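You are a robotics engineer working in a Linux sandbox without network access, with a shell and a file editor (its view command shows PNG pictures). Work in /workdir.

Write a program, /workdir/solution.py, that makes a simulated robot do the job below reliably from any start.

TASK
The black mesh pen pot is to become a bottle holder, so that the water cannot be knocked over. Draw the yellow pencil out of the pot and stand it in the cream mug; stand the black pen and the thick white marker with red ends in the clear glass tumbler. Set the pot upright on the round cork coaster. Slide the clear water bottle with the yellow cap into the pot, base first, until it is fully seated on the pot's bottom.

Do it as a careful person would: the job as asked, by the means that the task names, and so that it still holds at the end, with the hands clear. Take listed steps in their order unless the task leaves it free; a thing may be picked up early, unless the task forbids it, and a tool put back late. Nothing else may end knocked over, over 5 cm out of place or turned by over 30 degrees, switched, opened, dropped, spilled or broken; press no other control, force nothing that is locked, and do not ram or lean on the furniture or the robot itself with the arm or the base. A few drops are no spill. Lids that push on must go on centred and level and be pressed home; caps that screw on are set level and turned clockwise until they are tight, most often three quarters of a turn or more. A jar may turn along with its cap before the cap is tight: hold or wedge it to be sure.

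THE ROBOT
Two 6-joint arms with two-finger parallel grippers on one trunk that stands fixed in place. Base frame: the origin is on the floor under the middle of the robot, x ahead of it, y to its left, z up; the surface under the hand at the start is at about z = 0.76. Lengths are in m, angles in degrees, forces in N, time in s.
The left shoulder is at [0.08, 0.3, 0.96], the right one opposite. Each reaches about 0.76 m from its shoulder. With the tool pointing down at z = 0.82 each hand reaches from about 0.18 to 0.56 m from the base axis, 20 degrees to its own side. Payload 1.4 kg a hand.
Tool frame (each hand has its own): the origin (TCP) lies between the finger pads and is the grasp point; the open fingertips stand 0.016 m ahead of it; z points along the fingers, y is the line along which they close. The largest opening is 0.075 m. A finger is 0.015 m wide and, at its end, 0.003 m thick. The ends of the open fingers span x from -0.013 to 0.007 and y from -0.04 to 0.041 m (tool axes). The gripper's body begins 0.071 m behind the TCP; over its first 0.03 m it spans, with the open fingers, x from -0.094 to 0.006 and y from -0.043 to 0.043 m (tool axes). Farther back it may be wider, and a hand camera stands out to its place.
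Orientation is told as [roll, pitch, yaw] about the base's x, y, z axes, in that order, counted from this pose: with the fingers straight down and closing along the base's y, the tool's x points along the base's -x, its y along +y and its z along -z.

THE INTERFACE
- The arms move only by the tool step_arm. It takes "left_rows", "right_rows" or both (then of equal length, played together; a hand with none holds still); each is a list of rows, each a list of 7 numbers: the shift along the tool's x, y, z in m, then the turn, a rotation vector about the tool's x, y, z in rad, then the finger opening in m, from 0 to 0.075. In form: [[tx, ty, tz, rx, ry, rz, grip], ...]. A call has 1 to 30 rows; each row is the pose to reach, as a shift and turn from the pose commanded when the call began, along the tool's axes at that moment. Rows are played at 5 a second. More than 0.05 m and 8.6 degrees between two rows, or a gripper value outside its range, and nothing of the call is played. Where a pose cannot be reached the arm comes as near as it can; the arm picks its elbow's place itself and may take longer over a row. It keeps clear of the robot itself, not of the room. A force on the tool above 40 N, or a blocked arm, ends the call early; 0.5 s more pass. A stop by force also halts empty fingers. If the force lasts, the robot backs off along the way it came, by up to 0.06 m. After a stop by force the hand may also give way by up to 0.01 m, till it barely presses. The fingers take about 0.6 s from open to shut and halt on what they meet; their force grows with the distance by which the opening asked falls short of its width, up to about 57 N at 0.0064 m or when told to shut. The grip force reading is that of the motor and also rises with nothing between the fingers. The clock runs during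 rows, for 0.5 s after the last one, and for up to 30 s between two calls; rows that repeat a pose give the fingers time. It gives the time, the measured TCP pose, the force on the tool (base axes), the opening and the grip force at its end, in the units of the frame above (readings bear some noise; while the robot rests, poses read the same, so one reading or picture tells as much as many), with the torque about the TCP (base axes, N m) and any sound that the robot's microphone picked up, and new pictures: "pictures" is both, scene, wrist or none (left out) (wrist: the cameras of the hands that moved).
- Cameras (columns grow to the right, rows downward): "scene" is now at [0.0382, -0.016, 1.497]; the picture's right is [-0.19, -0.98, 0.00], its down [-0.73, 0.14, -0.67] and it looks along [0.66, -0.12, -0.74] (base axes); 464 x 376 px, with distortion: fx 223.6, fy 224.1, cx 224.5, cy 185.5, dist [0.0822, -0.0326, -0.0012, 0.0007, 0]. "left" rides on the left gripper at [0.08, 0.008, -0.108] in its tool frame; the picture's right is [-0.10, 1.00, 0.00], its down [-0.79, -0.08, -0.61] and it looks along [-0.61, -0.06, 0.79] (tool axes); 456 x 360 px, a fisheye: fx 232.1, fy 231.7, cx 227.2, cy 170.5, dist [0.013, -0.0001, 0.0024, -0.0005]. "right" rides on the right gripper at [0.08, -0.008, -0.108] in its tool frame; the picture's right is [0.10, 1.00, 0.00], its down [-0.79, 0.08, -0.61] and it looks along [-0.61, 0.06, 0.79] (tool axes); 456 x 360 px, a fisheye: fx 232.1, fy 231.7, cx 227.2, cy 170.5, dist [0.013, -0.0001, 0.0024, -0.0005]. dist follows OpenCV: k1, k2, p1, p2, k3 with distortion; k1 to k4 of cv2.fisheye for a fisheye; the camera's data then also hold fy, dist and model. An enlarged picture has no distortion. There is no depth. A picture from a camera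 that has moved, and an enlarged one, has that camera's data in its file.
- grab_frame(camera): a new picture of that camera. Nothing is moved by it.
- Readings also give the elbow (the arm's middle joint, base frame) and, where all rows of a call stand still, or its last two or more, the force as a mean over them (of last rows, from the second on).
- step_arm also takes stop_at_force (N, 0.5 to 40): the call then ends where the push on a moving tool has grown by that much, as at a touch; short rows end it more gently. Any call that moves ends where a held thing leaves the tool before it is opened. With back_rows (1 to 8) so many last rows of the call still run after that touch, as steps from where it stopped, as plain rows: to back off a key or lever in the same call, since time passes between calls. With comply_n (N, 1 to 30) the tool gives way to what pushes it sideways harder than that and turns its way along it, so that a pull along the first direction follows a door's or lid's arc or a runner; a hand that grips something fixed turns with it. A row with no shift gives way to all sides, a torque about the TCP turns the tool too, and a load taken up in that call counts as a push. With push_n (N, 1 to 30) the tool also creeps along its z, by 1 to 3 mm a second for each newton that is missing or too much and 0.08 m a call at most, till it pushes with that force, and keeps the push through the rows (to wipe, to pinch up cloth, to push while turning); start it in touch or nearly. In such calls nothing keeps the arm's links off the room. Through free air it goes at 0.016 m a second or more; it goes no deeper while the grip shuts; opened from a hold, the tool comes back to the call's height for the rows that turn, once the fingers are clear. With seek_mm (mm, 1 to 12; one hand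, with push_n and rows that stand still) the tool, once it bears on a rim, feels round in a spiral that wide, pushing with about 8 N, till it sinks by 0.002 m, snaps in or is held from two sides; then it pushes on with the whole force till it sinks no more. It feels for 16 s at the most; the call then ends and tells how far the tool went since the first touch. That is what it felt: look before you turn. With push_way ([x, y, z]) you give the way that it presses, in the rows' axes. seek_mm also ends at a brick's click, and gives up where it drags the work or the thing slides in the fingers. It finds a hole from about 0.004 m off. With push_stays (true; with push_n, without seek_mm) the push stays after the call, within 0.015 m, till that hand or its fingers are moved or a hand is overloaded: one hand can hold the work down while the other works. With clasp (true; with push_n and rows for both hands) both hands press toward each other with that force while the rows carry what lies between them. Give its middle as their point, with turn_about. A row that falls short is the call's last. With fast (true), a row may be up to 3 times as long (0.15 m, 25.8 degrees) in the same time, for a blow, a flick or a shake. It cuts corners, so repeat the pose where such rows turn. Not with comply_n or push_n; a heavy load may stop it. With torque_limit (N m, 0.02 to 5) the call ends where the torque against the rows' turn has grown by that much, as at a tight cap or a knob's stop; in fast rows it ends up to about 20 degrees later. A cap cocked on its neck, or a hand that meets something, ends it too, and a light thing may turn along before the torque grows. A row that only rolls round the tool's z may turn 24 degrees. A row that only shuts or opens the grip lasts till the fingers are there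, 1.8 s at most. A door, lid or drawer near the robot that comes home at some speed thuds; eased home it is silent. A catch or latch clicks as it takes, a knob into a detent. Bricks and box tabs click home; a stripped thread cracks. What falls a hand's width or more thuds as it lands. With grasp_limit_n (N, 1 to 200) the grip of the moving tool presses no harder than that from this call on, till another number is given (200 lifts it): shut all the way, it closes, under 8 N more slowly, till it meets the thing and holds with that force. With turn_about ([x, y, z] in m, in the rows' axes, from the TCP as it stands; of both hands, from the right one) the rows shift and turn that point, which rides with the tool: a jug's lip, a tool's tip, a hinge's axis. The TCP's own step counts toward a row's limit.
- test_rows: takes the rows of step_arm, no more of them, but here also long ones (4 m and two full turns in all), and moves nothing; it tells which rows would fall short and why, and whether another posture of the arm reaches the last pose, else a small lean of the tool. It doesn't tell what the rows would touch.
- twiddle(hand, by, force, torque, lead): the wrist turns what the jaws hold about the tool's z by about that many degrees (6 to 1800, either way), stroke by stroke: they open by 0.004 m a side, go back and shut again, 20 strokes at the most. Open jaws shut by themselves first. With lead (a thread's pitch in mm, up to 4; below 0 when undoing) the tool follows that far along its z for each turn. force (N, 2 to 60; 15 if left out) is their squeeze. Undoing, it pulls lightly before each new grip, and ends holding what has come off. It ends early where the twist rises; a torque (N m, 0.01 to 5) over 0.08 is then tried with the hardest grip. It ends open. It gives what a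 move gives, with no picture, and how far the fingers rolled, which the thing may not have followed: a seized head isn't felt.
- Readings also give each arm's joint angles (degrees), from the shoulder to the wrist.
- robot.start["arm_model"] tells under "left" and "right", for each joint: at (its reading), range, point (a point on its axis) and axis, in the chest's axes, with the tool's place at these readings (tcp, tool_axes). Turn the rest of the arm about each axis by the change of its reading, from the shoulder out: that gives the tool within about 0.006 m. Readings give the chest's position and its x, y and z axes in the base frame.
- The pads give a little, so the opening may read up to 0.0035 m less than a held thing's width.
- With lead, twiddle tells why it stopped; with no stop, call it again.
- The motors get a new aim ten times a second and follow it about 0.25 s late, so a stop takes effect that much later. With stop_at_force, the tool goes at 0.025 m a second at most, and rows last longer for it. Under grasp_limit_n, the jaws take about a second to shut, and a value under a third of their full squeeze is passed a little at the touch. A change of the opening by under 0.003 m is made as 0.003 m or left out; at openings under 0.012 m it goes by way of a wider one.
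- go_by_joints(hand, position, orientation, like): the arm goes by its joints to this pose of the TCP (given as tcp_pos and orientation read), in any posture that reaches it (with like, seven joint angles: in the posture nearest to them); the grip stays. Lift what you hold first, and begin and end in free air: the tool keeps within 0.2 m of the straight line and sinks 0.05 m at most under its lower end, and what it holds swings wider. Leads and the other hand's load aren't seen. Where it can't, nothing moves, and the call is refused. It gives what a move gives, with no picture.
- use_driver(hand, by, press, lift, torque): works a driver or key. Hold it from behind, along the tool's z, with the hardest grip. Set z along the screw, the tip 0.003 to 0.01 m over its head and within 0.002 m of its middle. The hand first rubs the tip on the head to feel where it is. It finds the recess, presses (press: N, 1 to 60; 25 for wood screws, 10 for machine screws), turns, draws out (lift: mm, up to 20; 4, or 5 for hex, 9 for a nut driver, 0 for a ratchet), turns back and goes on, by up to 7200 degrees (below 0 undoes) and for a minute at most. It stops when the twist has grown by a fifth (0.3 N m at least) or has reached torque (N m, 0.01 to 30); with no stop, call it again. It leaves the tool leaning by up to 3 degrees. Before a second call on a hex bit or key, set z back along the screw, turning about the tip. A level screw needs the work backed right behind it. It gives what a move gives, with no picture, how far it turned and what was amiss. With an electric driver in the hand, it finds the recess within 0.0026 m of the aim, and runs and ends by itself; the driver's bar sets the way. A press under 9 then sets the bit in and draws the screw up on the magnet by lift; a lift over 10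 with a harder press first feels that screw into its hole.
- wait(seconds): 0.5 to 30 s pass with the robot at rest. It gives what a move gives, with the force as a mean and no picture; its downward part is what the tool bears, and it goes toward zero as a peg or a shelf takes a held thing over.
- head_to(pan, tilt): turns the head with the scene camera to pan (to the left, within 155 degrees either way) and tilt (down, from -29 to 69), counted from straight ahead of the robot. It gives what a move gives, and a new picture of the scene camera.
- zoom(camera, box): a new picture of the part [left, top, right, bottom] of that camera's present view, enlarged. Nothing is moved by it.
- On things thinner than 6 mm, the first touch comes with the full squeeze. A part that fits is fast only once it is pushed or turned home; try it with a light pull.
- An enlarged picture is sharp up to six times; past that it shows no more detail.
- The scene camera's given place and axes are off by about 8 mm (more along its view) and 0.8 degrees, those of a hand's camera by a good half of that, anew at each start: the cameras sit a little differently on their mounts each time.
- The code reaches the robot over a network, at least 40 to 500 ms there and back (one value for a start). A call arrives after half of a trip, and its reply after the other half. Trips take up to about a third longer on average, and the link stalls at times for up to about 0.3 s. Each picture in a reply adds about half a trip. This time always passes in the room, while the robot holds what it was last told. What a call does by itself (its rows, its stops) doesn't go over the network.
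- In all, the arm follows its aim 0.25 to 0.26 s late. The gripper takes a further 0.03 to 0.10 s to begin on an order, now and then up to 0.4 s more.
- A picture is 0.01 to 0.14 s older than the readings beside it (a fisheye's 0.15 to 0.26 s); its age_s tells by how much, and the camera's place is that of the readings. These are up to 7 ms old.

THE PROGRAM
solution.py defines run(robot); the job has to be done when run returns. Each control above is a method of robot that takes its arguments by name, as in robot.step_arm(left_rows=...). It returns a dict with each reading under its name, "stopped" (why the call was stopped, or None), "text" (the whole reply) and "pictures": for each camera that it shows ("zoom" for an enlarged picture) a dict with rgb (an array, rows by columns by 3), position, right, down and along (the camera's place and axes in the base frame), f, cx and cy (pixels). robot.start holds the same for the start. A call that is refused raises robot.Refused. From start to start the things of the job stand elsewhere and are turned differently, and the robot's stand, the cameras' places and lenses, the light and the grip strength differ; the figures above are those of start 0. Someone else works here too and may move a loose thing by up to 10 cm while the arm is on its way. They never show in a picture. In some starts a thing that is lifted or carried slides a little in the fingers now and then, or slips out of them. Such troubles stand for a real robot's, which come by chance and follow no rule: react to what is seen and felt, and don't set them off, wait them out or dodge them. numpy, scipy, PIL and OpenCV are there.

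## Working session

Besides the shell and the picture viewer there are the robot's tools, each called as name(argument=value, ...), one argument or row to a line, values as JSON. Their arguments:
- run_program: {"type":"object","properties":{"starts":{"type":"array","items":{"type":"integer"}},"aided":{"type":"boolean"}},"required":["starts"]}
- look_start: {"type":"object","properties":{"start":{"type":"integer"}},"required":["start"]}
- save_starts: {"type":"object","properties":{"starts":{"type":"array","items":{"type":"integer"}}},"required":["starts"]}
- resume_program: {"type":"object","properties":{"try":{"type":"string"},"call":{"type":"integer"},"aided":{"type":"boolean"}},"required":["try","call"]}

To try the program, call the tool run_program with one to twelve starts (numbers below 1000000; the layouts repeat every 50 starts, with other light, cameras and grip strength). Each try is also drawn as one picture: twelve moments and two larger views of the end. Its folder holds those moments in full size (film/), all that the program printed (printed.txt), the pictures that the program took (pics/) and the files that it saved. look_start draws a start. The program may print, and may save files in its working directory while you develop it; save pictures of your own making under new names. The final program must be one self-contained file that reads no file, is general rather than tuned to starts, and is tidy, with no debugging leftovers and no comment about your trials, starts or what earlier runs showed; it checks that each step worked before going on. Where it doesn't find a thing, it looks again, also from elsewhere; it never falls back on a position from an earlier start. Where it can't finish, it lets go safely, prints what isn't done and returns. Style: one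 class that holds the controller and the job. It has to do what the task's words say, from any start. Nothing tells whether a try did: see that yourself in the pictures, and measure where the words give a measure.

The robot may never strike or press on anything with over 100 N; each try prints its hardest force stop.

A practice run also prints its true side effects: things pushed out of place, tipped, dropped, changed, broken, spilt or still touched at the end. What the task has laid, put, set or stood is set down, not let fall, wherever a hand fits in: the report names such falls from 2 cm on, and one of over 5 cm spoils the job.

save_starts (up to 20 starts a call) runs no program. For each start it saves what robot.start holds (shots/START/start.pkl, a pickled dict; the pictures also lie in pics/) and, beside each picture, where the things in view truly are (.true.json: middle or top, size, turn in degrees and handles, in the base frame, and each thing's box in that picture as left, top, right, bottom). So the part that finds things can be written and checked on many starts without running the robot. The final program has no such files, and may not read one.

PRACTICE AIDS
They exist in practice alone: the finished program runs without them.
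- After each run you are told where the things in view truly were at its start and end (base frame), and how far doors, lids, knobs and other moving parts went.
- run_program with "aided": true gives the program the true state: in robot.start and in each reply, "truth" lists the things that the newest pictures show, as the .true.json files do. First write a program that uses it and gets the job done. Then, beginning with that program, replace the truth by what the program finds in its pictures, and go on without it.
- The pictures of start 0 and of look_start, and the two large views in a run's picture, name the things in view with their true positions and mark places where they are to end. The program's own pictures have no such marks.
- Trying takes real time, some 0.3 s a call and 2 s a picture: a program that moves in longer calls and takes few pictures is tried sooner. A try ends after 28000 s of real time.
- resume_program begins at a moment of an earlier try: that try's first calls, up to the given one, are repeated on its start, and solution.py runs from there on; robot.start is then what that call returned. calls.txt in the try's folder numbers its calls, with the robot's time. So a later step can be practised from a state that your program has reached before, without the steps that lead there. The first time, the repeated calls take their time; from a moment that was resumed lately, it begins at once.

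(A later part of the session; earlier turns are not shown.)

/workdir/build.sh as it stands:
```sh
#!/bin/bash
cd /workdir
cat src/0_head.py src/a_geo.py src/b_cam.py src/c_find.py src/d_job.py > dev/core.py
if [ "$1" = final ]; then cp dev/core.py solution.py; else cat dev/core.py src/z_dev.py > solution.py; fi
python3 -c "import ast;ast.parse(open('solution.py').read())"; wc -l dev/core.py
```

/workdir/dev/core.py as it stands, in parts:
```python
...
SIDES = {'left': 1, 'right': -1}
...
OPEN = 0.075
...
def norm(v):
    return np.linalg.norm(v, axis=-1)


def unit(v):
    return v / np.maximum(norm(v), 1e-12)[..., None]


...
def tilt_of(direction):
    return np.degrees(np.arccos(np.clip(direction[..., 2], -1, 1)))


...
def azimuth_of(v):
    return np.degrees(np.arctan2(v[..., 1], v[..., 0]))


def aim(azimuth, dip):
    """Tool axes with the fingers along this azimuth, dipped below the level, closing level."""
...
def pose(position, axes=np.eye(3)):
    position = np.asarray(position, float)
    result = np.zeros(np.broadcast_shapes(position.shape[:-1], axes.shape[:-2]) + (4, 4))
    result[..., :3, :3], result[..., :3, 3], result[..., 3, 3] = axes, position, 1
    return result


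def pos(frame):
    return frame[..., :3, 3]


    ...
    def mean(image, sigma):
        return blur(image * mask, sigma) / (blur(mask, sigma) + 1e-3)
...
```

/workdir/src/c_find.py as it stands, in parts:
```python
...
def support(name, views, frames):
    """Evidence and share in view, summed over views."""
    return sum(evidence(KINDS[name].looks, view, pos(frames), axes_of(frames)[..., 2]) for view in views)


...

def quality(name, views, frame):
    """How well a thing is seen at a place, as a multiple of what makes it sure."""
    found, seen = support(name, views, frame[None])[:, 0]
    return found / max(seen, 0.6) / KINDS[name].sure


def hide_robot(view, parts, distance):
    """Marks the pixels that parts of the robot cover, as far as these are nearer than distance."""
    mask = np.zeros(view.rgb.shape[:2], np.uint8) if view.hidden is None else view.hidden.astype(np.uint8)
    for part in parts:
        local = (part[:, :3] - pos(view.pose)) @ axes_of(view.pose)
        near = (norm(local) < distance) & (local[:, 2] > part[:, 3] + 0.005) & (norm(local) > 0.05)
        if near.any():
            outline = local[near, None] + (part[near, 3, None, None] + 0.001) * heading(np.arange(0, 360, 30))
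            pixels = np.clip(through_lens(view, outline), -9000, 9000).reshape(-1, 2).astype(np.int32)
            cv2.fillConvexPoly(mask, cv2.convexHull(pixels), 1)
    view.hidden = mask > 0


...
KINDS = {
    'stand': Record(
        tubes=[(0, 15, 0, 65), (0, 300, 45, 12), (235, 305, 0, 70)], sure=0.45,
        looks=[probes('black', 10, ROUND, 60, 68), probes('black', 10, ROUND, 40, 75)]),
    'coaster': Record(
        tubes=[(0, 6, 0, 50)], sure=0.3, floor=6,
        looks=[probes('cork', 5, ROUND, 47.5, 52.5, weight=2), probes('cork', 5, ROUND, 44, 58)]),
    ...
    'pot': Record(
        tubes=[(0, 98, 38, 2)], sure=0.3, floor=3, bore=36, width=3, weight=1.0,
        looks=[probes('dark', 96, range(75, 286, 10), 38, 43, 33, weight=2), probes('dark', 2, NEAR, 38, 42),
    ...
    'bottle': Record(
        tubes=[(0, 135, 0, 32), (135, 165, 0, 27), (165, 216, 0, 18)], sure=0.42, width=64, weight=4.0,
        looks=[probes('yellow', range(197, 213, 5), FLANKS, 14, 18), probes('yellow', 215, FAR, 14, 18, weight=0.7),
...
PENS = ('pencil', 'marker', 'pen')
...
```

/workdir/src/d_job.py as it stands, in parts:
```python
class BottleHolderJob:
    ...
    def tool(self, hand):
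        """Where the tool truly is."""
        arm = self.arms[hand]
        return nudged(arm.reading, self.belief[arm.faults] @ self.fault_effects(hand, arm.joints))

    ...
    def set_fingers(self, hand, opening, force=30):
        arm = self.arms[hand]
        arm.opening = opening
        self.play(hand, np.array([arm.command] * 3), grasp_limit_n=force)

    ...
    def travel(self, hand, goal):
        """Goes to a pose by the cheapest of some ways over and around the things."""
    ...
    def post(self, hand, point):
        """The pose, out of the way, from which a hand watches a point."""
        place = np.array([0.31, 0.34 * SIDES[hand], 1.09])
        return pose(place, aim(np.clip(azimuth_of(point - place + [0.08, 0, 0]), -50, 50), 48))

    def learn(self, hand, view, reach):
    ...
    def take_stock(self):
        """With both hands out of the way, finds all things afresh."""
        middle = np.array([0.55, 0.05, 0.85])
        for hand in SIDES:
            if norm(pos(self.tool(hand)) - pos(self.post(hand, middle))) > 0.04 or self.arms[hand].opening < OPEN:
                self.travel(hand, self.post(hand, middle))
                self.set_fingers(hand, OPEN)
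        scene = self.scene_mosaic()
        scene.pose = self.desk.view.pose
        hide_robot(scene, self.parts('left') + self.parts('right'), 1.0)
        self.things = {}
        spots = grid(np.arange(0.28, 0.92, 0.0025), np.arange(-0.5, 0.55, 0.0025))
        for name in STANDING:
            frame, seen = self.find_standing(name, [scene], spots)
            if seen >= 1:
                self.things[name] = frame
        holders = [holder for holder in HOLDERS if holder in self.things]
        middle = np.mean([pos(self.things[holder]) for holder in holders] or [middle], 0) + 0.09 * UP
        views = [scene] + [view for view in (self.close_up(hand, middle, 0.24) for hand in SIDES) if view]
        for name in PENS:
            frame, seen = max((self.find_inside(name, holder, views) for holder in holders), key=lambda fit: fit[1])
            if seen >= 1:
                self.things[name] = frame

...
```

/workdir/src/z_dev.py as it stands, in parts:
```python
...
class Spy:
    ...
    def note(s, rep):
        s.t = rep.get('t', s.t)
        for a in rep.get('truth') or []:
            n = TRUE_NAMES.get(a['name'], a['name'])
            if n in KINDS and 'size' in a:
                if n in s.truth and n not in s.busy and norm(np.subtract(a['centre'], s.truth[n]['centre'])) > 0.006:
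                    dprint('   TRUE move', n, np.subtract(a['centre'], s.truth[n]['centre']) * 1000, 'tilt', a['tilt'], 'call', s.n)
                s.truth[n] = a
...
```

View /workdir/view/a.png

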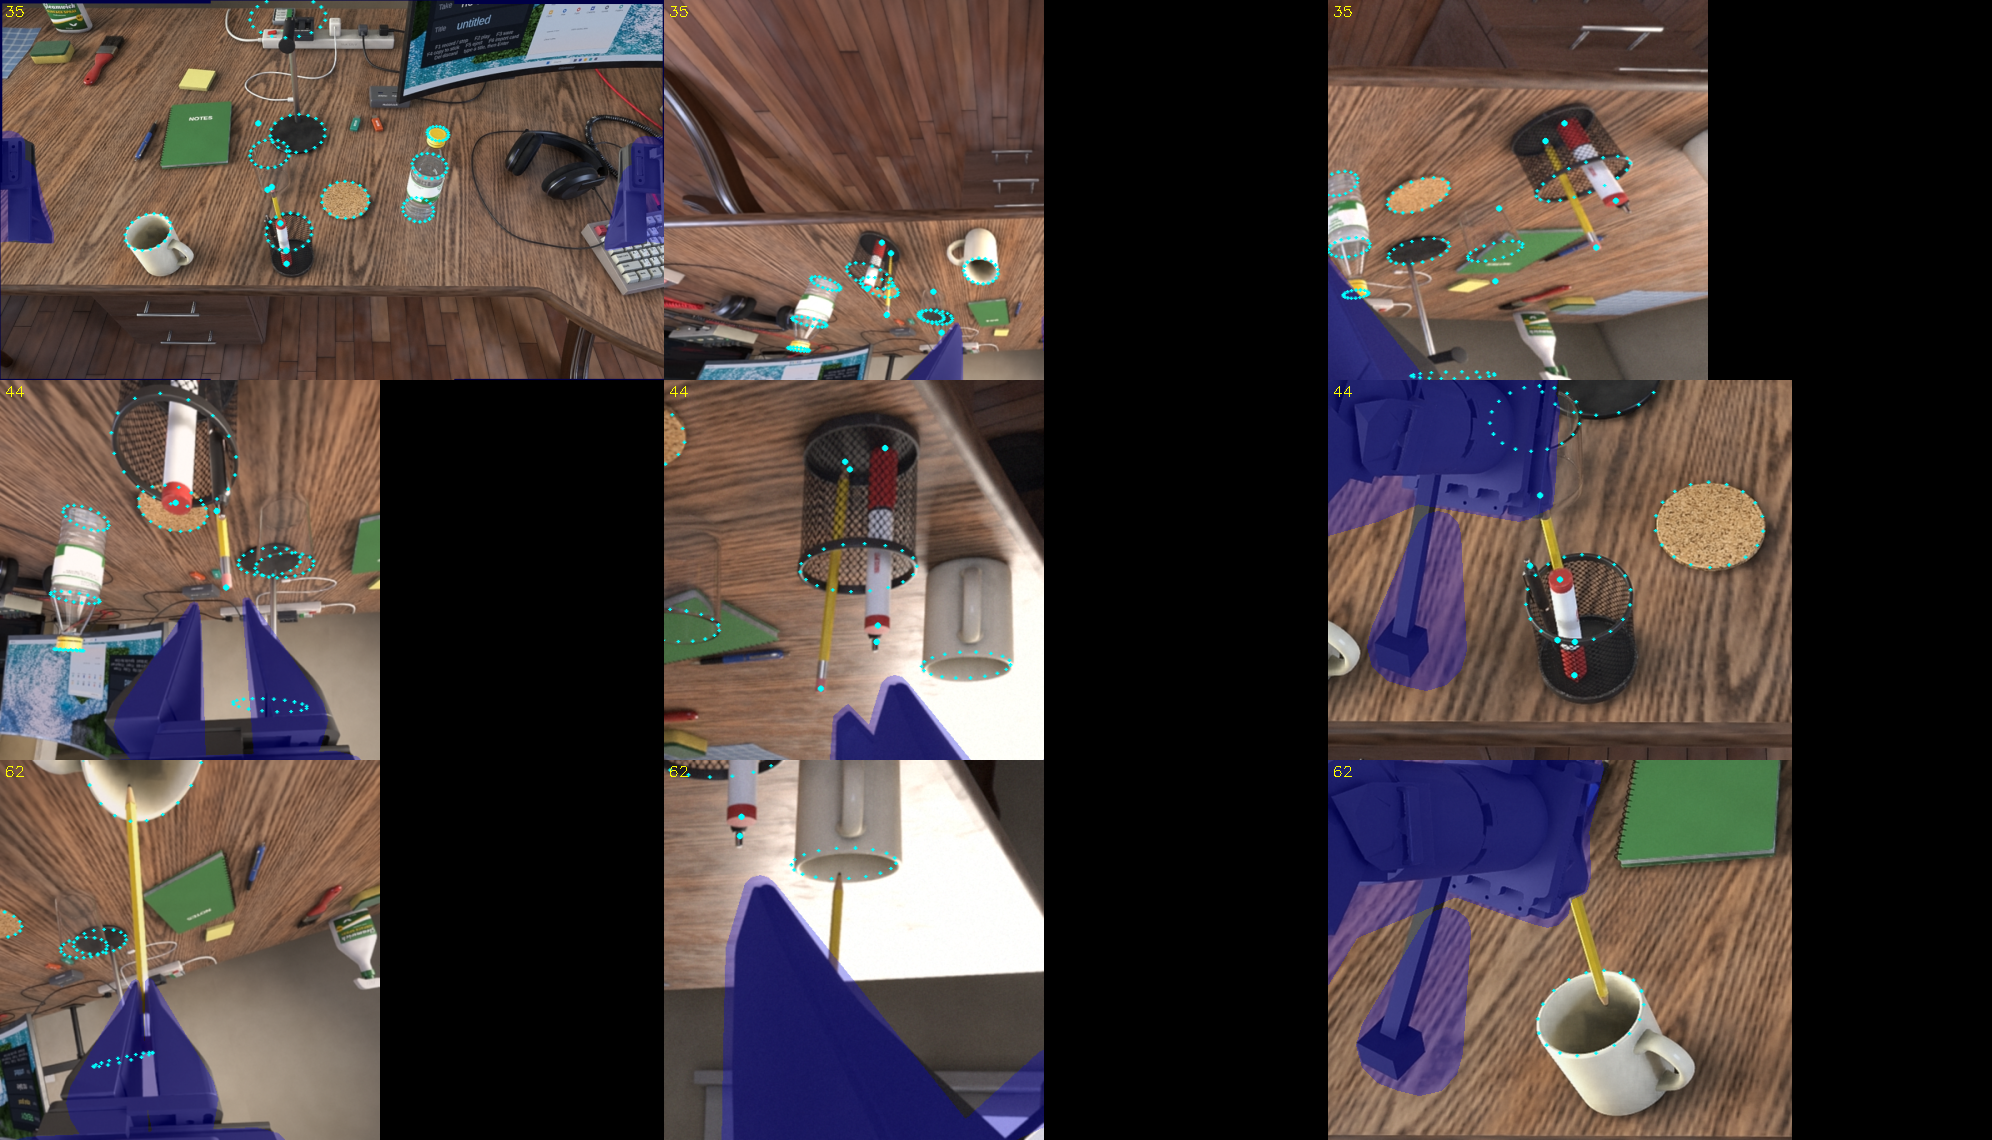

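```bash
cd /workdir; python3 - <<'E'
s=open('src/c_find.py').read()
old=s[s.index("def quality("):s.index("def hide_robot(")]
s=s.replace(old,'''def quality(name, views, frame):
    """How well a thing is seen at a place, as a multiple of what makes it sure. A pen takes two views."""
    each = sorted(found / max(seen, 0.6) for found, seen in (support(name, [view], frame[None])[:, 0] for view in views))
    return np.mean(each[-2 if name in PENS else -1:]) / KINDS[name].sure


''')
s=s.replace("sure=0.3, floor=6","sure=0.5, floor=6").replace("sure=0.3, floor=3","sure=0.38, floor=3").replace("sure=0.42, width=64","sure=0.45, width=64")
open('src/c_find.py','w').write(s)
s=open('src/d_job.py').read()
s=s.replace("""        return pose(place, aim(np.clip(azimuth_of(point - place + [0.08, 0, 0]), -50, 50), 48))
""","""        sight = unit(point - place + [0.09, -0.06 * SIDES[hand], 0])
        return pose(place, aim(np.clip(azimuth_of(sight), -55, 55), np.clip(tilt_of(sight) - 70, 32, 60)))
""")
s=s.replace("""            if norm(pos(self.tool(hand)) - pos(self.post(hand, middle))) > 0.04 or self.arms[hand].opening < OPEN:
                self.travel(hand, self.post(hand, middle))
                self.set_fingers(hand, OPEN)
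""","""            self.travel(hand, self.post(hand, middle))
""")
open('src/d_job.py','w').write(s)
s=open('src/z_dev.py').read()
s=s.replace("if n in KINDS and 'size' in a:","if n in KINDS and 'size' in a and (n != 'pen' or abs(a['size'][0] - 0.142) < 0.0015 and a['size'][1] > 0.0105 and ('pen' in s.truth or a['centre'][2] > 0.8)) and not (n == 'pen' and a['centre'][0] > 0.7 and a['centre'][1] > 0.3):")
open('src/z_dev.py','w').write(s)
E
./build.sh; grep -h -A12 '"pen"' shots/[0-2]/pics/*scene.true.json | tr -d ' \n' | grep -o '"name":"pen","centre":[^a-z]*"size":[^a-z]*' | head
```

```text
1189 dev/core.py
"name":"pen","centre":[0.461,0.026,0.835],"size":[0.142,0.012,0.01],"
"name":"pen","centre":[0.465,0.108,0.835],"size":[0.142,0.012,0.01],"
"name":"pen","centre":[0.495,0.072,0.835],"size":[0.142,0.012,0.01],"
```

run_program(
  starts=[0,1,2],
  aided=true,
)

```text
start 0: the program ran to its end; ended at 43 s after 26 calls; force stops 0; side effects: none; picture: runs/009_start0/film.png
truly, at the start (base frame, m): pencil middle [0.432, 0.029, 0.849], turned 48.0 degrees; mug middle [0.497, 0.199, 0.807], turned 33.0 degrees; marker pen middle [0.469, 0.047, 0.831], turned -86.0 degrees; tumbler middle [0.637, 0.178, 0.806], turned -93.0 degrees; pen middle [0.461, 0.026, 0.835], turned 103.0 degrees; pen pot middle [0.453, 0.053, 0.809], turned 168.0 degrees; coaster middle [0.642, -0.032, 0.763], turned 167.0 degrees; water bottle middle [0.524, -0.266, 0.866], turned 167.0 degrees; lid middle [0.524, -0.266, 0.97], turned 167.0 degrees; backtick key middle [0.49, -0.571, 0.792], slid to -0.0 (shut 0.0, open 0.004); escape key middle [0.514, -0.566, 0.795], slid to -0.0 (shut 0.0, open 0.004); tab key middle [0.473, -0.58, 0.79], slid to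 -0.0 (shut 0.0, open 0.004); control key middle [0.417, -0.589, 0.785], slid to -0.0 (shut 0.0, open 0.004); caps lock key middle [0.455, -0.586, 0.788], slid to -0.0 (shut 0.0, open 0.004); shift key middle [0.437, -0.595, 0.787], slid to -0.0 (shut 0.0, open 0.004); one key middle [0.494, -0.59, 0.792], slid to -0.0 (shut 0.0, open 0.004)
truly, at the end (base frame, m): pencil middle [0.432, 0.029, 0.849], turned 48.0 degrees; mug middle [0.497, 0.199, 0.807], turned 33.0 degrees; marker pen middle [0.469, 0.047, 0.831], turned -86.0 degrees; tumbler middle [0.637, 0.178, 0.806], turned -93.0 degrees; pen middle [0.461, 0.026, 0.835], turned 103.0 degrees; pen pot middle [0.453, 0.053, 0.809], turned 168.0 degrees; coaster middle [0.642, -0.032, 0.763], turned 167.0 degrees; water bottle middle [0.524, -0.266, 0.866], turned 167.0 degrees; lid middle [0.524, -0.266, 0.97], turned 167.0 degrees; control key middle [0.417, -0.589, 0.785], slid to -0.0 (shut 0.0, open 0.004); shift key middle [0.437, -0.595, 0.787], slid to -0.0 (shut 0.0, open 0.004); caps lock key middle [0.455, -0.586, 0.788], slid to -0.0 (shut 0.0, open 0.004); tab key middle [0.473, -0.58, 0.79], slid to -0.0 (shut 0.0, open 0.004); backtick key middle [0.49, -0.571, 0.792], slid to -0.0 (shut 0.0, open 0.004); meta key middle [0.422, -0.612, 0.785], slid to -0.0 (shut 0.0, open 0.004); escape key middle [0.514, -0.566, 0.795], slid to -0.0 (shut 0.0, open 0.004)
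truly, parts that move: backtick key slides from 0 (shut) to 4 (open) mm: -0 at the start, -0 to -0 on the way, -0 at the end; escape key slides from 0 (shut) to 4 (open) mm: -0 at the start, -0 to -0 on the way, -0 at the end; tab key slides from 0 (shut) to 4 (open) mm: -0 at the start, -0 to -0 on the way, -0 at the end; control key slides from 0 (shut) to 4 (open) mm: -0 at the start, -0 to -0 on the way, -0 at the end; caps lock key slides from 0 (shut) to 4 (open) mm: -0 at the start, -0 to -0 on the way, -0 at the end; shift key slides from 0 (shut) to 4 (open) mm: -0 at the start, -0 to -0 on the way, -0 at the end; one key slides from 0 (shut) to 4 (open) mm: -0 at the start, -0 to -0 on the way, -0 at the end; monitor power button slides from 0 (shut) to 2 (open) mm: -0 at the start, -0 to -0 on the way, -0 at the end
EXC RuntimeError: no free way for the right arm

start 1: the program ran to its end; ended at 39 s after 26 calls; force stops 0; side effects: none; picture: runs/009_start1/film.png
truly, at the start (base frame, m): pencil middle [0.492, 0.098, 0.849], turned -145.0 degrees; mug middle [0.458, 0.309, 0.807], turned -110.0 degrees; marker pen middle [0.452, 0.089, 0.831], turned 80.0 degrees; tumbler middle [0.659, 0.132, 0.806], turned 33.0 degrees; pen middle [0.465, 0.108, 0.835], turned -90.0 degrees; pen pot middle [0.466, 0.08, 0.809], turned -26.0 degrees; coaster middle [0.609, -0.024, 0.763], turned -102.0 degrees; water bottle middle [0.586, -0.176, 0.866], turned -36.0 degrees; lid middle [0.586, -0.176, 0.97], turned -36.0 degrees; backtick key middle [0.49, -0.521, 0.792], slid to -0.0 (shut 0.0, open 0.004); tab key middle [0.473, -0.53, 0.79], slid to -0.0 (shut 0.0, open 0.004); control key middle [0.417, -0.539, 0.785], slid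 to -0.0 (shut 0.0, open 0.004); escape key middle [0.514, -0.516, 0.795], slid to -0.0 (shut 0.0, open 0.004); caps lock key middle [0.455, -0.536, 0.788], slid to -0.0 (shut 0.0, open 0.004); shift key middle [0.437, -0.545, 0.787], slid to -0.0 (shut 0.0, open 0.004); one key middle [0.494, -0.54, 0.792], slid to -0.0 (shut 0.0, open 0.004)
truly, at the end (base frame, m): pencil middle [0.492, 0.098, 0.849], turned -145.0 degrees; mug middle [0.458, 0.309, 0.807], turned -110.0 degrees; marker pen middle [0.452, 0.089, 0.831], turned 80.0 degrees; tumbler middle [0.659, 0.132, 0.806], turned 33.0 degrees; pen middle [0.465, 0.108, 0.835], turned -90.0 degrees; pen pot middle [0.466, 0.08, 0.809], turned -26.0 degrees; coaster middle [0.609, -0.024, 0.763], turned -102.0 degrees; water bottle middle [0.586, -0.176, 0.866], turned -36.0 degrees; lid middle [0.586, -0.176, 0.97], turned -36.0 degrees; control key middle [0.417, -0.539, 0.785], slid to -0.0 (shut 0.0, open 0.004); shift key middle [0.437, -0.545, 0.787], slid to -0.0 (shut 0.0, open 0.004); caps lock key middle [0.455, -0.536, 0.788], slid to -0.0 (shut 0.0, open 0.004); tab key middle [0.473, -0.53, 0.79], slid to -0.0 (shut 0.0, open 0.004); meta key middle [0.422, -0.562, 0.785], slid to -0.0 (shut 0.0, open 0.004); backtick key middle [0.49, -0.521, 0.792], slid to -0.0 (shut 0.0, open 0.004); escape key middle [0.514, -0.516, 0.795], slid to -0.0 (shut 0.0, open 0.004)
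truly, parts that move: backtick key slides from 0 (shut) to 4 (open) mm: -0 at the start, -0 to -0 on the way, -0 at the end; tab key slides from 0 (shut) to 4 (open) mm: -0 at the start, -0 to -0 on the way, -0 at the end; control key slides from 0 (shut) to 4 (open) mm: -0 at the start, -0 to -0 on the way, -0 at the end; escape key slides from 0 (shut) to 4 (open) mm: -0 at the start, -0 to -0 on the way, -0 at the end; caps lock key slides from 0 (shut) to 4 (open) mm: -0 at the start, -0 to -0 on the way, -0 at the end; shift key slides from 0 (shut) to 4 (open) mm: -0 at the start, -0 to -0 on the way, -0 at the end; one key slides from 0 (shut) to 4 (open) mm: -0 at the start, -0 to -0 on the way, -0 at the end; function one key slides from 0 (shut) to 4 (open) mm: -0 at the start, -0 to -0 on the way, -0 at the end
EXC RuntimeError: no free way for the right arm

start 2: the program ran to its end; ended at 32 s after 26 calls; force stops 0; side effects: none; picture: runs/009_start2/film.png
truly, at the start (base frame, m): pencil middle [0.495, 0.101, 0.849], turned -34.0 degrees; mug middle [0.656, 0.307, 0.807], turned 62.0 degrees; marker pen middle [0.518, 0.067, 0.831], turned -168.0 degrees; tumbler middle [0.686, 0.099, 0.806], turned 23.0 degrees; pen middle [0.495, 0.072, 0.835], turned 21.0 degrees; pen pot middle [0.521, 0.083, 0.809], turned 86.0 degrees; coaster middle [0.617, -0.129, 0.763], turned 51.0 degrees; water bottle middle [0.484, -0.292, 0.866], turned -125.0 degrees; lid middle [0.484, -0.292, 0.97], turned -126.0 degrees; control key middle [0.467, -0.589, 0.785], slid to -0.0 (shut 0.0, open 0.004); shift key middle [0.487, -0.595, 0.787], slid to -0.0 (shut 0.0, open 0.004); caps lock key middle [0.505, -0.586, 0.788], slid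 to -0.0 (shut 0.0, open 0.004); tab key middle [0.523, -0.58, 0.79], slid to -0.0 (shut 0.0, open 0.004); meta key middle [0.472, -0.612, 0.785], slid to -0.0 (shut 0.0, open 0.004); backtick key middle [0.54, -0.571, 0.792], slid to -0.0 (shut 0.0, open 0.004); escape key middle [0.564, -0.566, 0.795], slid to -0.0 (shut 0.0, open 0.004)
truly, at the end (base frame, m): pencil middle [0.495, 0.101, 0.849], turned -34.0 degrees; mug middle [0.656, 0.307, 0.807], turned 62.0 degrees; marker pen middle [0.518, 0.067, 0.831], turned -168.0 degrees; tumbler middle [0.686, 0.099, 0.806], turned 23.0 degrees; pen middle [0.495, 0.072, 0.835], turned 21.0 degrees; pen pot middle [0.521, 0.083, 0.809], turned 86.0 degrees; coaster middle [0.617, -0.129, 0.763], turned 51.0 degrees; water bottle middle [0.484, -0.292, 0.866], turned -125.0 degrees; lid middle [0.484, -0.292, 0.97], turned -126.0 degrees; control key middle [0.467, -0.589, 0.785], slid to -0.0 (shut 0.0, open 0.004); shift key middle [0.487, -0.595, 0.787], slid to -0.0 (shut 0.0, open 0.004); caps lock key middle [0.505, -0.586, 0.788], slid to -0.0 (shut 0.0, open 0.004); meta key middle [0.472, -0.612, 0.785], slid to -0.0 (shut 0.0, open 0.004); tab key middle [0.523, -0.58, 0.79], slid to -0.0 (shut 0.0, open 0.004); backtick key middle [0.54, -0.571, 0.792], slid to -0.0 (shut 0.0, open 0.004); a key middle [0.51, -0.612, 0.788], slid to -0.0 (shut 0.0, open 0.004)
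truly, parts that move: control key slides from 0 (shut) to 4 (open) mm: -0 at the start, -0 to -0 on the way, -0 at the end; shift key slides from 0 (shut) to 4 (open) mm: -0 at the start, -0 to -0 on the way, -0 at the end; caps lock key slides from 0 (shut) to 4 (open) mm: -0 at the start, -0 to -0 on the way, -0 at the end; tab key slides from 0 (shut) to 4 (open) mm: -0 at the start, -0 to -0 on the way, -0 at the end; meta key slides from 0 (shut) to 4 (open) mm: -0 at the start, -0 to -0 on the way, -0 at the end; backtick key slides from 0 (shut) to 4 (open) mm: -0 at the start, -0 to -0 on the way, -0 at the end; escape key slides from 0 (shut) to 4 (open) mm: -0 at the start, -0 to -0 on the way, -0 at the end; one key slides from 0 (shut) to 4 (open) mm: -0 at the start, -0 to -0 on the way, -0 at the end
EXC RuntimeError: no free way for the right arm
```

```bash
cd /workdir; ls; wc -l src/*; cat build.sh; cat src/0_head.py src/a_geo.py
```

```text
build.sh
dev
mont.py
pics
runs
shots
solution.py
src
start0
view
   33 src/0_head.py
  215 src/a_geo.py
  256 src/b_cam.py
  160 src/c_find.py
  525 src/d_job.py
   72 src/z_dev.py
 1261 total
#!/bin/bash
cd /workdir
cat src/0_head.py src/a_geo.py src/b_cam.py src/c_find.py src/d_job.py > dev/core.py
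if [ "$1" = final ]; then cp dev/core.py solution.py; else cat dev/core.py src/z_dev.py > solution.py; fi
python3 -c "import ast;ast.parse(open('solution.py').read())"; wc -l dev/core.py
from types import SimpleNamespace as Record

import cv2
import numpy as np
from scipy.spatial.transform import Rotation

TABLE = 0.76
UP = np.array([0.0, 0.0, 1.0])
SIDES = {'left': 1, 'right': -1}
OTHER = {'left': 'right', 'right': 'left'}
JOINTS = [0, 1, 3, 4, 5, 6]     # the readings that belong to joints that move
OPEN = 0.075

# Edges of a finger as its hand's camera sees them (tool frame, y counted from the finger's inner face).
FINGER_BACK = np.array([[7, 2.93, 14.5], [7, 4.9, 4], [7, 6.77, -8], [7, 10.93, -20], [7, 16.1, -32],
                        [7, 20.95, -44]]) / 1000
FINGER_SLANT = np.array([[-6, 0.32, 15], [-20, 0.88, 1], [-35, 2.14, -14], [-50, 3.32, -29]]) / 1000
FINGER_TIP = np.array([[7, 0.5, 14.6], [7, 2.5, 14.6]]) / 1000
# A finger in slices: z and thickness in mm, and spheres across it.
FINGER_SLICES = [(14.5, 3, 3), (9, 4, 4), (3, 5, 5), (-4, 6.5, 5), (-12, 8.5, 5), (-22, 12, 5), (-34, 17, 4),
                 (-48, 23, 4), (-58, 27, 3)]
PARTNER_MIDDLES = np.array([[-0.01, 0.0, -0.07], [-0.06, 0.0, -0.2]])    # of spheres that hold the other hand
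HAND_WEIGHT, HAND_MIDDLE = 8.0, np.array([[-0.04, 0.0, -0.11]])

# How far an arm's faults may go (m, rad), in the order of fault_effects: what only holds near one posture,
# joint offsets, give per N m, the shoulder's place and lean, the tool's twist, the links' lengths.
FAULT_SPREAD = np.r_[[0.0008] * 3, [0.002] * 3,
                     np.radians([0.3, 0.3, 0.6, 2.2, 1.5, 2.0]), np.radians([0, 0.1, 0.15, 1.2, 1.2, 1.2]),
                     [0.010, 0.004, 0.003], np.radians([0.5, 0.5, 0]), np.radians([0.3] * 3), [0.008] * 2]
SCENE_SPREAD = np.array([0.005] * 3 + [0.01] * 3)
# Poses of the left hand (x, y, z, azimuth, dip) that show its camera the table; the right hand mirrors them.
CALIBRATION_POSES = [(0.40, 0.32, 1.06, 0, 72), (0.42, 0.14, 1.08, -5, 45), (0.55, 0.26, 1.08, -25, 38),
                     (0.30, 0.36, 1.08, 5, 60)]


# ---------------------------------------------------------------- geometry

def norm(v):
    return np.linalg.norm(v, axis=-1)


def unit(v):
    return v / np.maximum(norm(v), 1e-12)[..., None]


def turn(vector):
    return Rotation.from_rotvec(vector).as_matrix()


def turn_of(matrix):
    return Rotation.from_matrix(matrix).as_rotvec()


def swing(a, b):
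    """The least turn that takes direction a to direction b."""
    cross = np.cross(a, b)
    return turn(unit(cross) * np.arctan2(norm(cross), (a * b).sum(-1))[..., None])


def tilt_of(direction):
    return np.degrees(np.arccos(np.clip(direction[..., 2], -1, 1)))


def heading(azimuth):
    a = np.radians(azimuth)
    return np.stack([np.cos(a), np.sin(a), np.zeros_like(a)], -1)


def azimuth_of(v):
    return np.degrees(np.arctan2(v[..., 1], v[..., 0]))


def aim(azimuth, dip):
    """Tool axes with the fingers along this azimuth, dipped below the level, closing level."""
    across = heading(np.asarray(azimuth, float) + 90)
    d = np.radians(dip)[..., None]
    along = heading(azimuth) * np.cos(d) - UP * np.sin(d)
    across, along = np.broadcast_arrays(across, along)
    return np.stack([np.cross(across, along), across, along], -1)


def pose(position, axes=np.eye(3)):
    position = np.asarray(position, float)
    result = np.zeros(np.broadcast_shapes(position.shape[:-1], axes.shape[:-2]) + (4, 4))
    result[..., :3, :3], result[..., :3, 3], result[..., 3, 3] = axes, position, 1
    return result


def pos(frame):
    return frame[..., :3, 3]


def axes_of(frame):
    return frame[..., :3, :3]


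def carry(frame, points):
    """Points given in a frame (or in each of many), in the frame above."""
    return points @ np.swapaxes(axes_of(frame), -1, -2) + pos(frame)[..., None, :]


def shifted(frame, shift):
    return pose(pos(frame) + shift, axes_of(frame))


def nudged(frame, step):
    """A frame shifted by step[:3] and turned about its own origin by step[3:]."""
    return pose(pos(frame) + step[..., :3], turn(step[..., 3:]) @ axes_of(frame))


def step_between(a, b):
    spin = turn_of(axes_of(b) @ np.swapaxes(axes_of(a), -1, -2))
    return np.concatenate([pos(b) - pos(a), spin], -1)


def glide(a, b, length, angle):
    """Poses on the straight way from a to b, at most so many m and degrees apart."""
    step = step_between(a, b)
    count = int(max(norm(step[:3]) / length, np.degrees(norm(step[3:])) / angle)) + 1
    return nudged(a, np.outer(np.arange(1, count + 1) / count, step))


def grid(*ranges):
    return np.stack(np.meshgrid(*ranges, indexing='ij'), -1).reshape(-1, len(ranges))


def best_of(score, samples, rounds=10, count=400):
    """The maximum of a rough function, by the cross-entropy method, and its value."""
    rng = np.random.default_rng(0)
    values = score(samples)
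    for _ in range(rounds):
        order = np.argsort(-values)[:30]
        elite = samples[order]
        centres = elite[rng.integers(10, size=count)]
        fresh = centres + 0.8 * rng.standard_normal((count, 30)) @ (elite - elite.mean(0)) / 30 ** 0.5
        samples, values = np.vstack([elite, fresh]), np.r_[values[order], score(fresh)]
    return samples[values.argmax()], values.max()


# ---------------------------------------------------------------- kinematics

def make_chain(model, chest):
    return Record(rest=np.radians(model['at'])[JOINTS], limits=np.radians(model['range'])[JOINTS],
                  points=np.array(model['point'])[JOINTS] + chest,
                  axes=unit(np.array(model['axis'])[JOINTS]),
                  tool=pose(np.add(model['tcp'], chest),
                            Rotation.from_matrix(np.transpose(model['tool_axes'])).as_matrix()))


def forward(chain, joints):
    """The tool's pose, and a point and the direction of each joint's axis."""
    frame, points, axes = np.eye(4), [], []
    for i, (point, axis) in enumerate(zip(chain.points, chain.axes)):
        spin = turn((joints[..., i, None] - chain.rest[i]) * axis)
        frame = frame @ pose(point - spin @ point, spin)
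        points.append(axes_of(frame) @ point + pos(frame))
        axes.append(axes_of(frame) @ axis)
    return frame @ chain.tool, np.stack(points, -2), np.stack(axes, -2)


def inverse(chain, tools, start=None):
    """Joint angles for many tool poses, and by how much each is missed (m)."""
    joints = np.tile(chain.rest, (len(tools), 1)) if start is None else start.copy()
    if start is None:
        joints[:, 0] = np.radians(azimuth_of(pos(tools) - 0.15 * axes_of(tools)[..., 2] - chain.points[0]))
    miss = np.ones(len(tools))
    for _ in range(16):
        busy = np.flatnonzero(miss > 1e-4)
        if not len(busy):
            break
        reached, points, axes = forward(chain, joints[busy])
        error = step_between(reached, tools[busy]) * [1, 1, 1, 0.2, 0.2, 0.2]
        effect = np.concatenate([np.cross(axes, pos(reached)[:, None] - points), 0.2 * axes], -1)
        step = np.linalg.solve(effect @ effect.transpose(0, 2, 1) + 1e-4 * np.eye(6),
                               effect @ error[..., None])[..., 0]
        step *= np.minimum(1, 0.5 / np.maximum(np.abs(step).max(1, keepdims=True), 1e-9))
        joints[busy] = np.clip(joints[busy] + step, *(chain.limits + [0.04, -0.04]).T)
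        miss[busy] = norm(error)
    return joints, miss


def fault_effects(chain, joints, load):
    """How each fault of an arm (see FAULT_SPREAD) shifts and turns the true tool away from its reading."""
    tool, points, axes = forward(chain, joints)
    tcp = pos(tool)[..., None, :]
    world = np.broadcast_to(np.eye(3), axes_of(tool).shape)

    def about(axis, point):
        return np.concatenate([np.cross(axis, tcp - point), axis], -1)

    def along(shift):
        return np.concatenate([shift, np.zeros_like(shift)], -1)
    moment = HAND_WEIGHT * (carry(tool, HAND_MIDDLE) - points) + load * (tcp - points)
    torque = (axes * np.cross(UP, moment)).sum(-1, keepdims=True)
    return np.concatenate([along(world), about(world, tcp),
                           about(axes, points), about(axes, points) * torque,
                           along(world), about(world, points[..., :1, :]),
                           about(np.swapaxes(axes_of(tool), -1, -2), tcp),
                           along(np.diff(points[..., 1:4, :], axis=-2))], -2)


# ---------------------------------------------------------------- shapes

def hand_parts(opening):
    """The gripper's convex parts, each as spheres (x, y, z, radius) in the tool frame."""
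    finger = np.array([(x, opening * 500 + thick / 2, z, thick / 2) for z, thick, count in FINGER_SLICES
                       for x in np.linspace(7 - thick / 2, z - 21 + 0.7 * thick, count)])
    plate = [(x, y, -83, 12) for x in np.linspace(-5, -83, 5) for y in np.linspace(-1, 1, 5) * max(36, opening * 500 + 20)]
    body = [(-44, 0, -120, 36), (-44, 0, -155, 36), (-44, 0, -190, 40), (-105, 0, -190, 44), (-44, 0, -240, 56)]
    camera = [(20, 0, -110, 12), (42, 0, -114, 12), (64, 0, -118, 12), (86, 6, -119, 22), (86, -6, -119, 22)]
    return [np.array(part) / 1000 for part in (finger, finger * [1, -1, 1, 1], plate, body, camera)]


def arm_parts(chain, joints, tools, opening):
    """The parts of gripper and arm as spheres in the base frame."""
    def spheres(centres, radii):
        return np.concatenate([centres, np.broadcast_to(radii, centres.shape[:-1] + (1,))], -1)
    points = forward(chain, joints)[1]
    return ([spheres(carry(tools, part[:, :3]), part[:, 3:]) for part in hand_parts(opening)]
            + [spheres(np.linspace(points[..., i, :], points[..., i + 1, :], 6, axis=-2), 0.05) for i in (1, 2)])


def thing_spheres(kind):
    """Spheres that outline a thing in its own frame."""
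    spheres = []
    for low, high, radius, half in kind.tubes:
        size = min(half, 6)
        around = [0] if radius + half < 10 else range(0, 360, 30)
        for height, angle in grid(np.linspace(low + size, high - size, int((high - low) / 14) + 2), around):
            spheres.append((*((radius + half - size) * heading(angle) * (len(around) > 1) + height * UP),
                            size if len(around) > 1 else half))
    return np.array(spheres) / 1000


def thing_gap(kind, frame, spheres):
    """The least distance from sets of spheres to a thing."""
    local = (spheres[..., :3] - pos(frame)) @ axes_of(frame)
    out, height, gap = np.hypot(local[..., 0], local[..., 1]), local[..., 2], np.inf
    for low, high, radius, half in np.array(kind.tubes) / 1000:
        radial, axial = np.abs(out - radius) - half, np.maximum(low - height, height - high)
        outside = np.hypot(np.maximum(radial, 0), np.maximum(axial, 0))
        gap = np.minimum(gap, outside + np.minimum(np.maximum(radial, axial), 0) - spheres[..., 3])
    return gap.min(-1)


def upright(foot, axis=UP):
    """The frame of a round thing."""
    return pose(foot, swing(UP, np.asarray(axis)))
```

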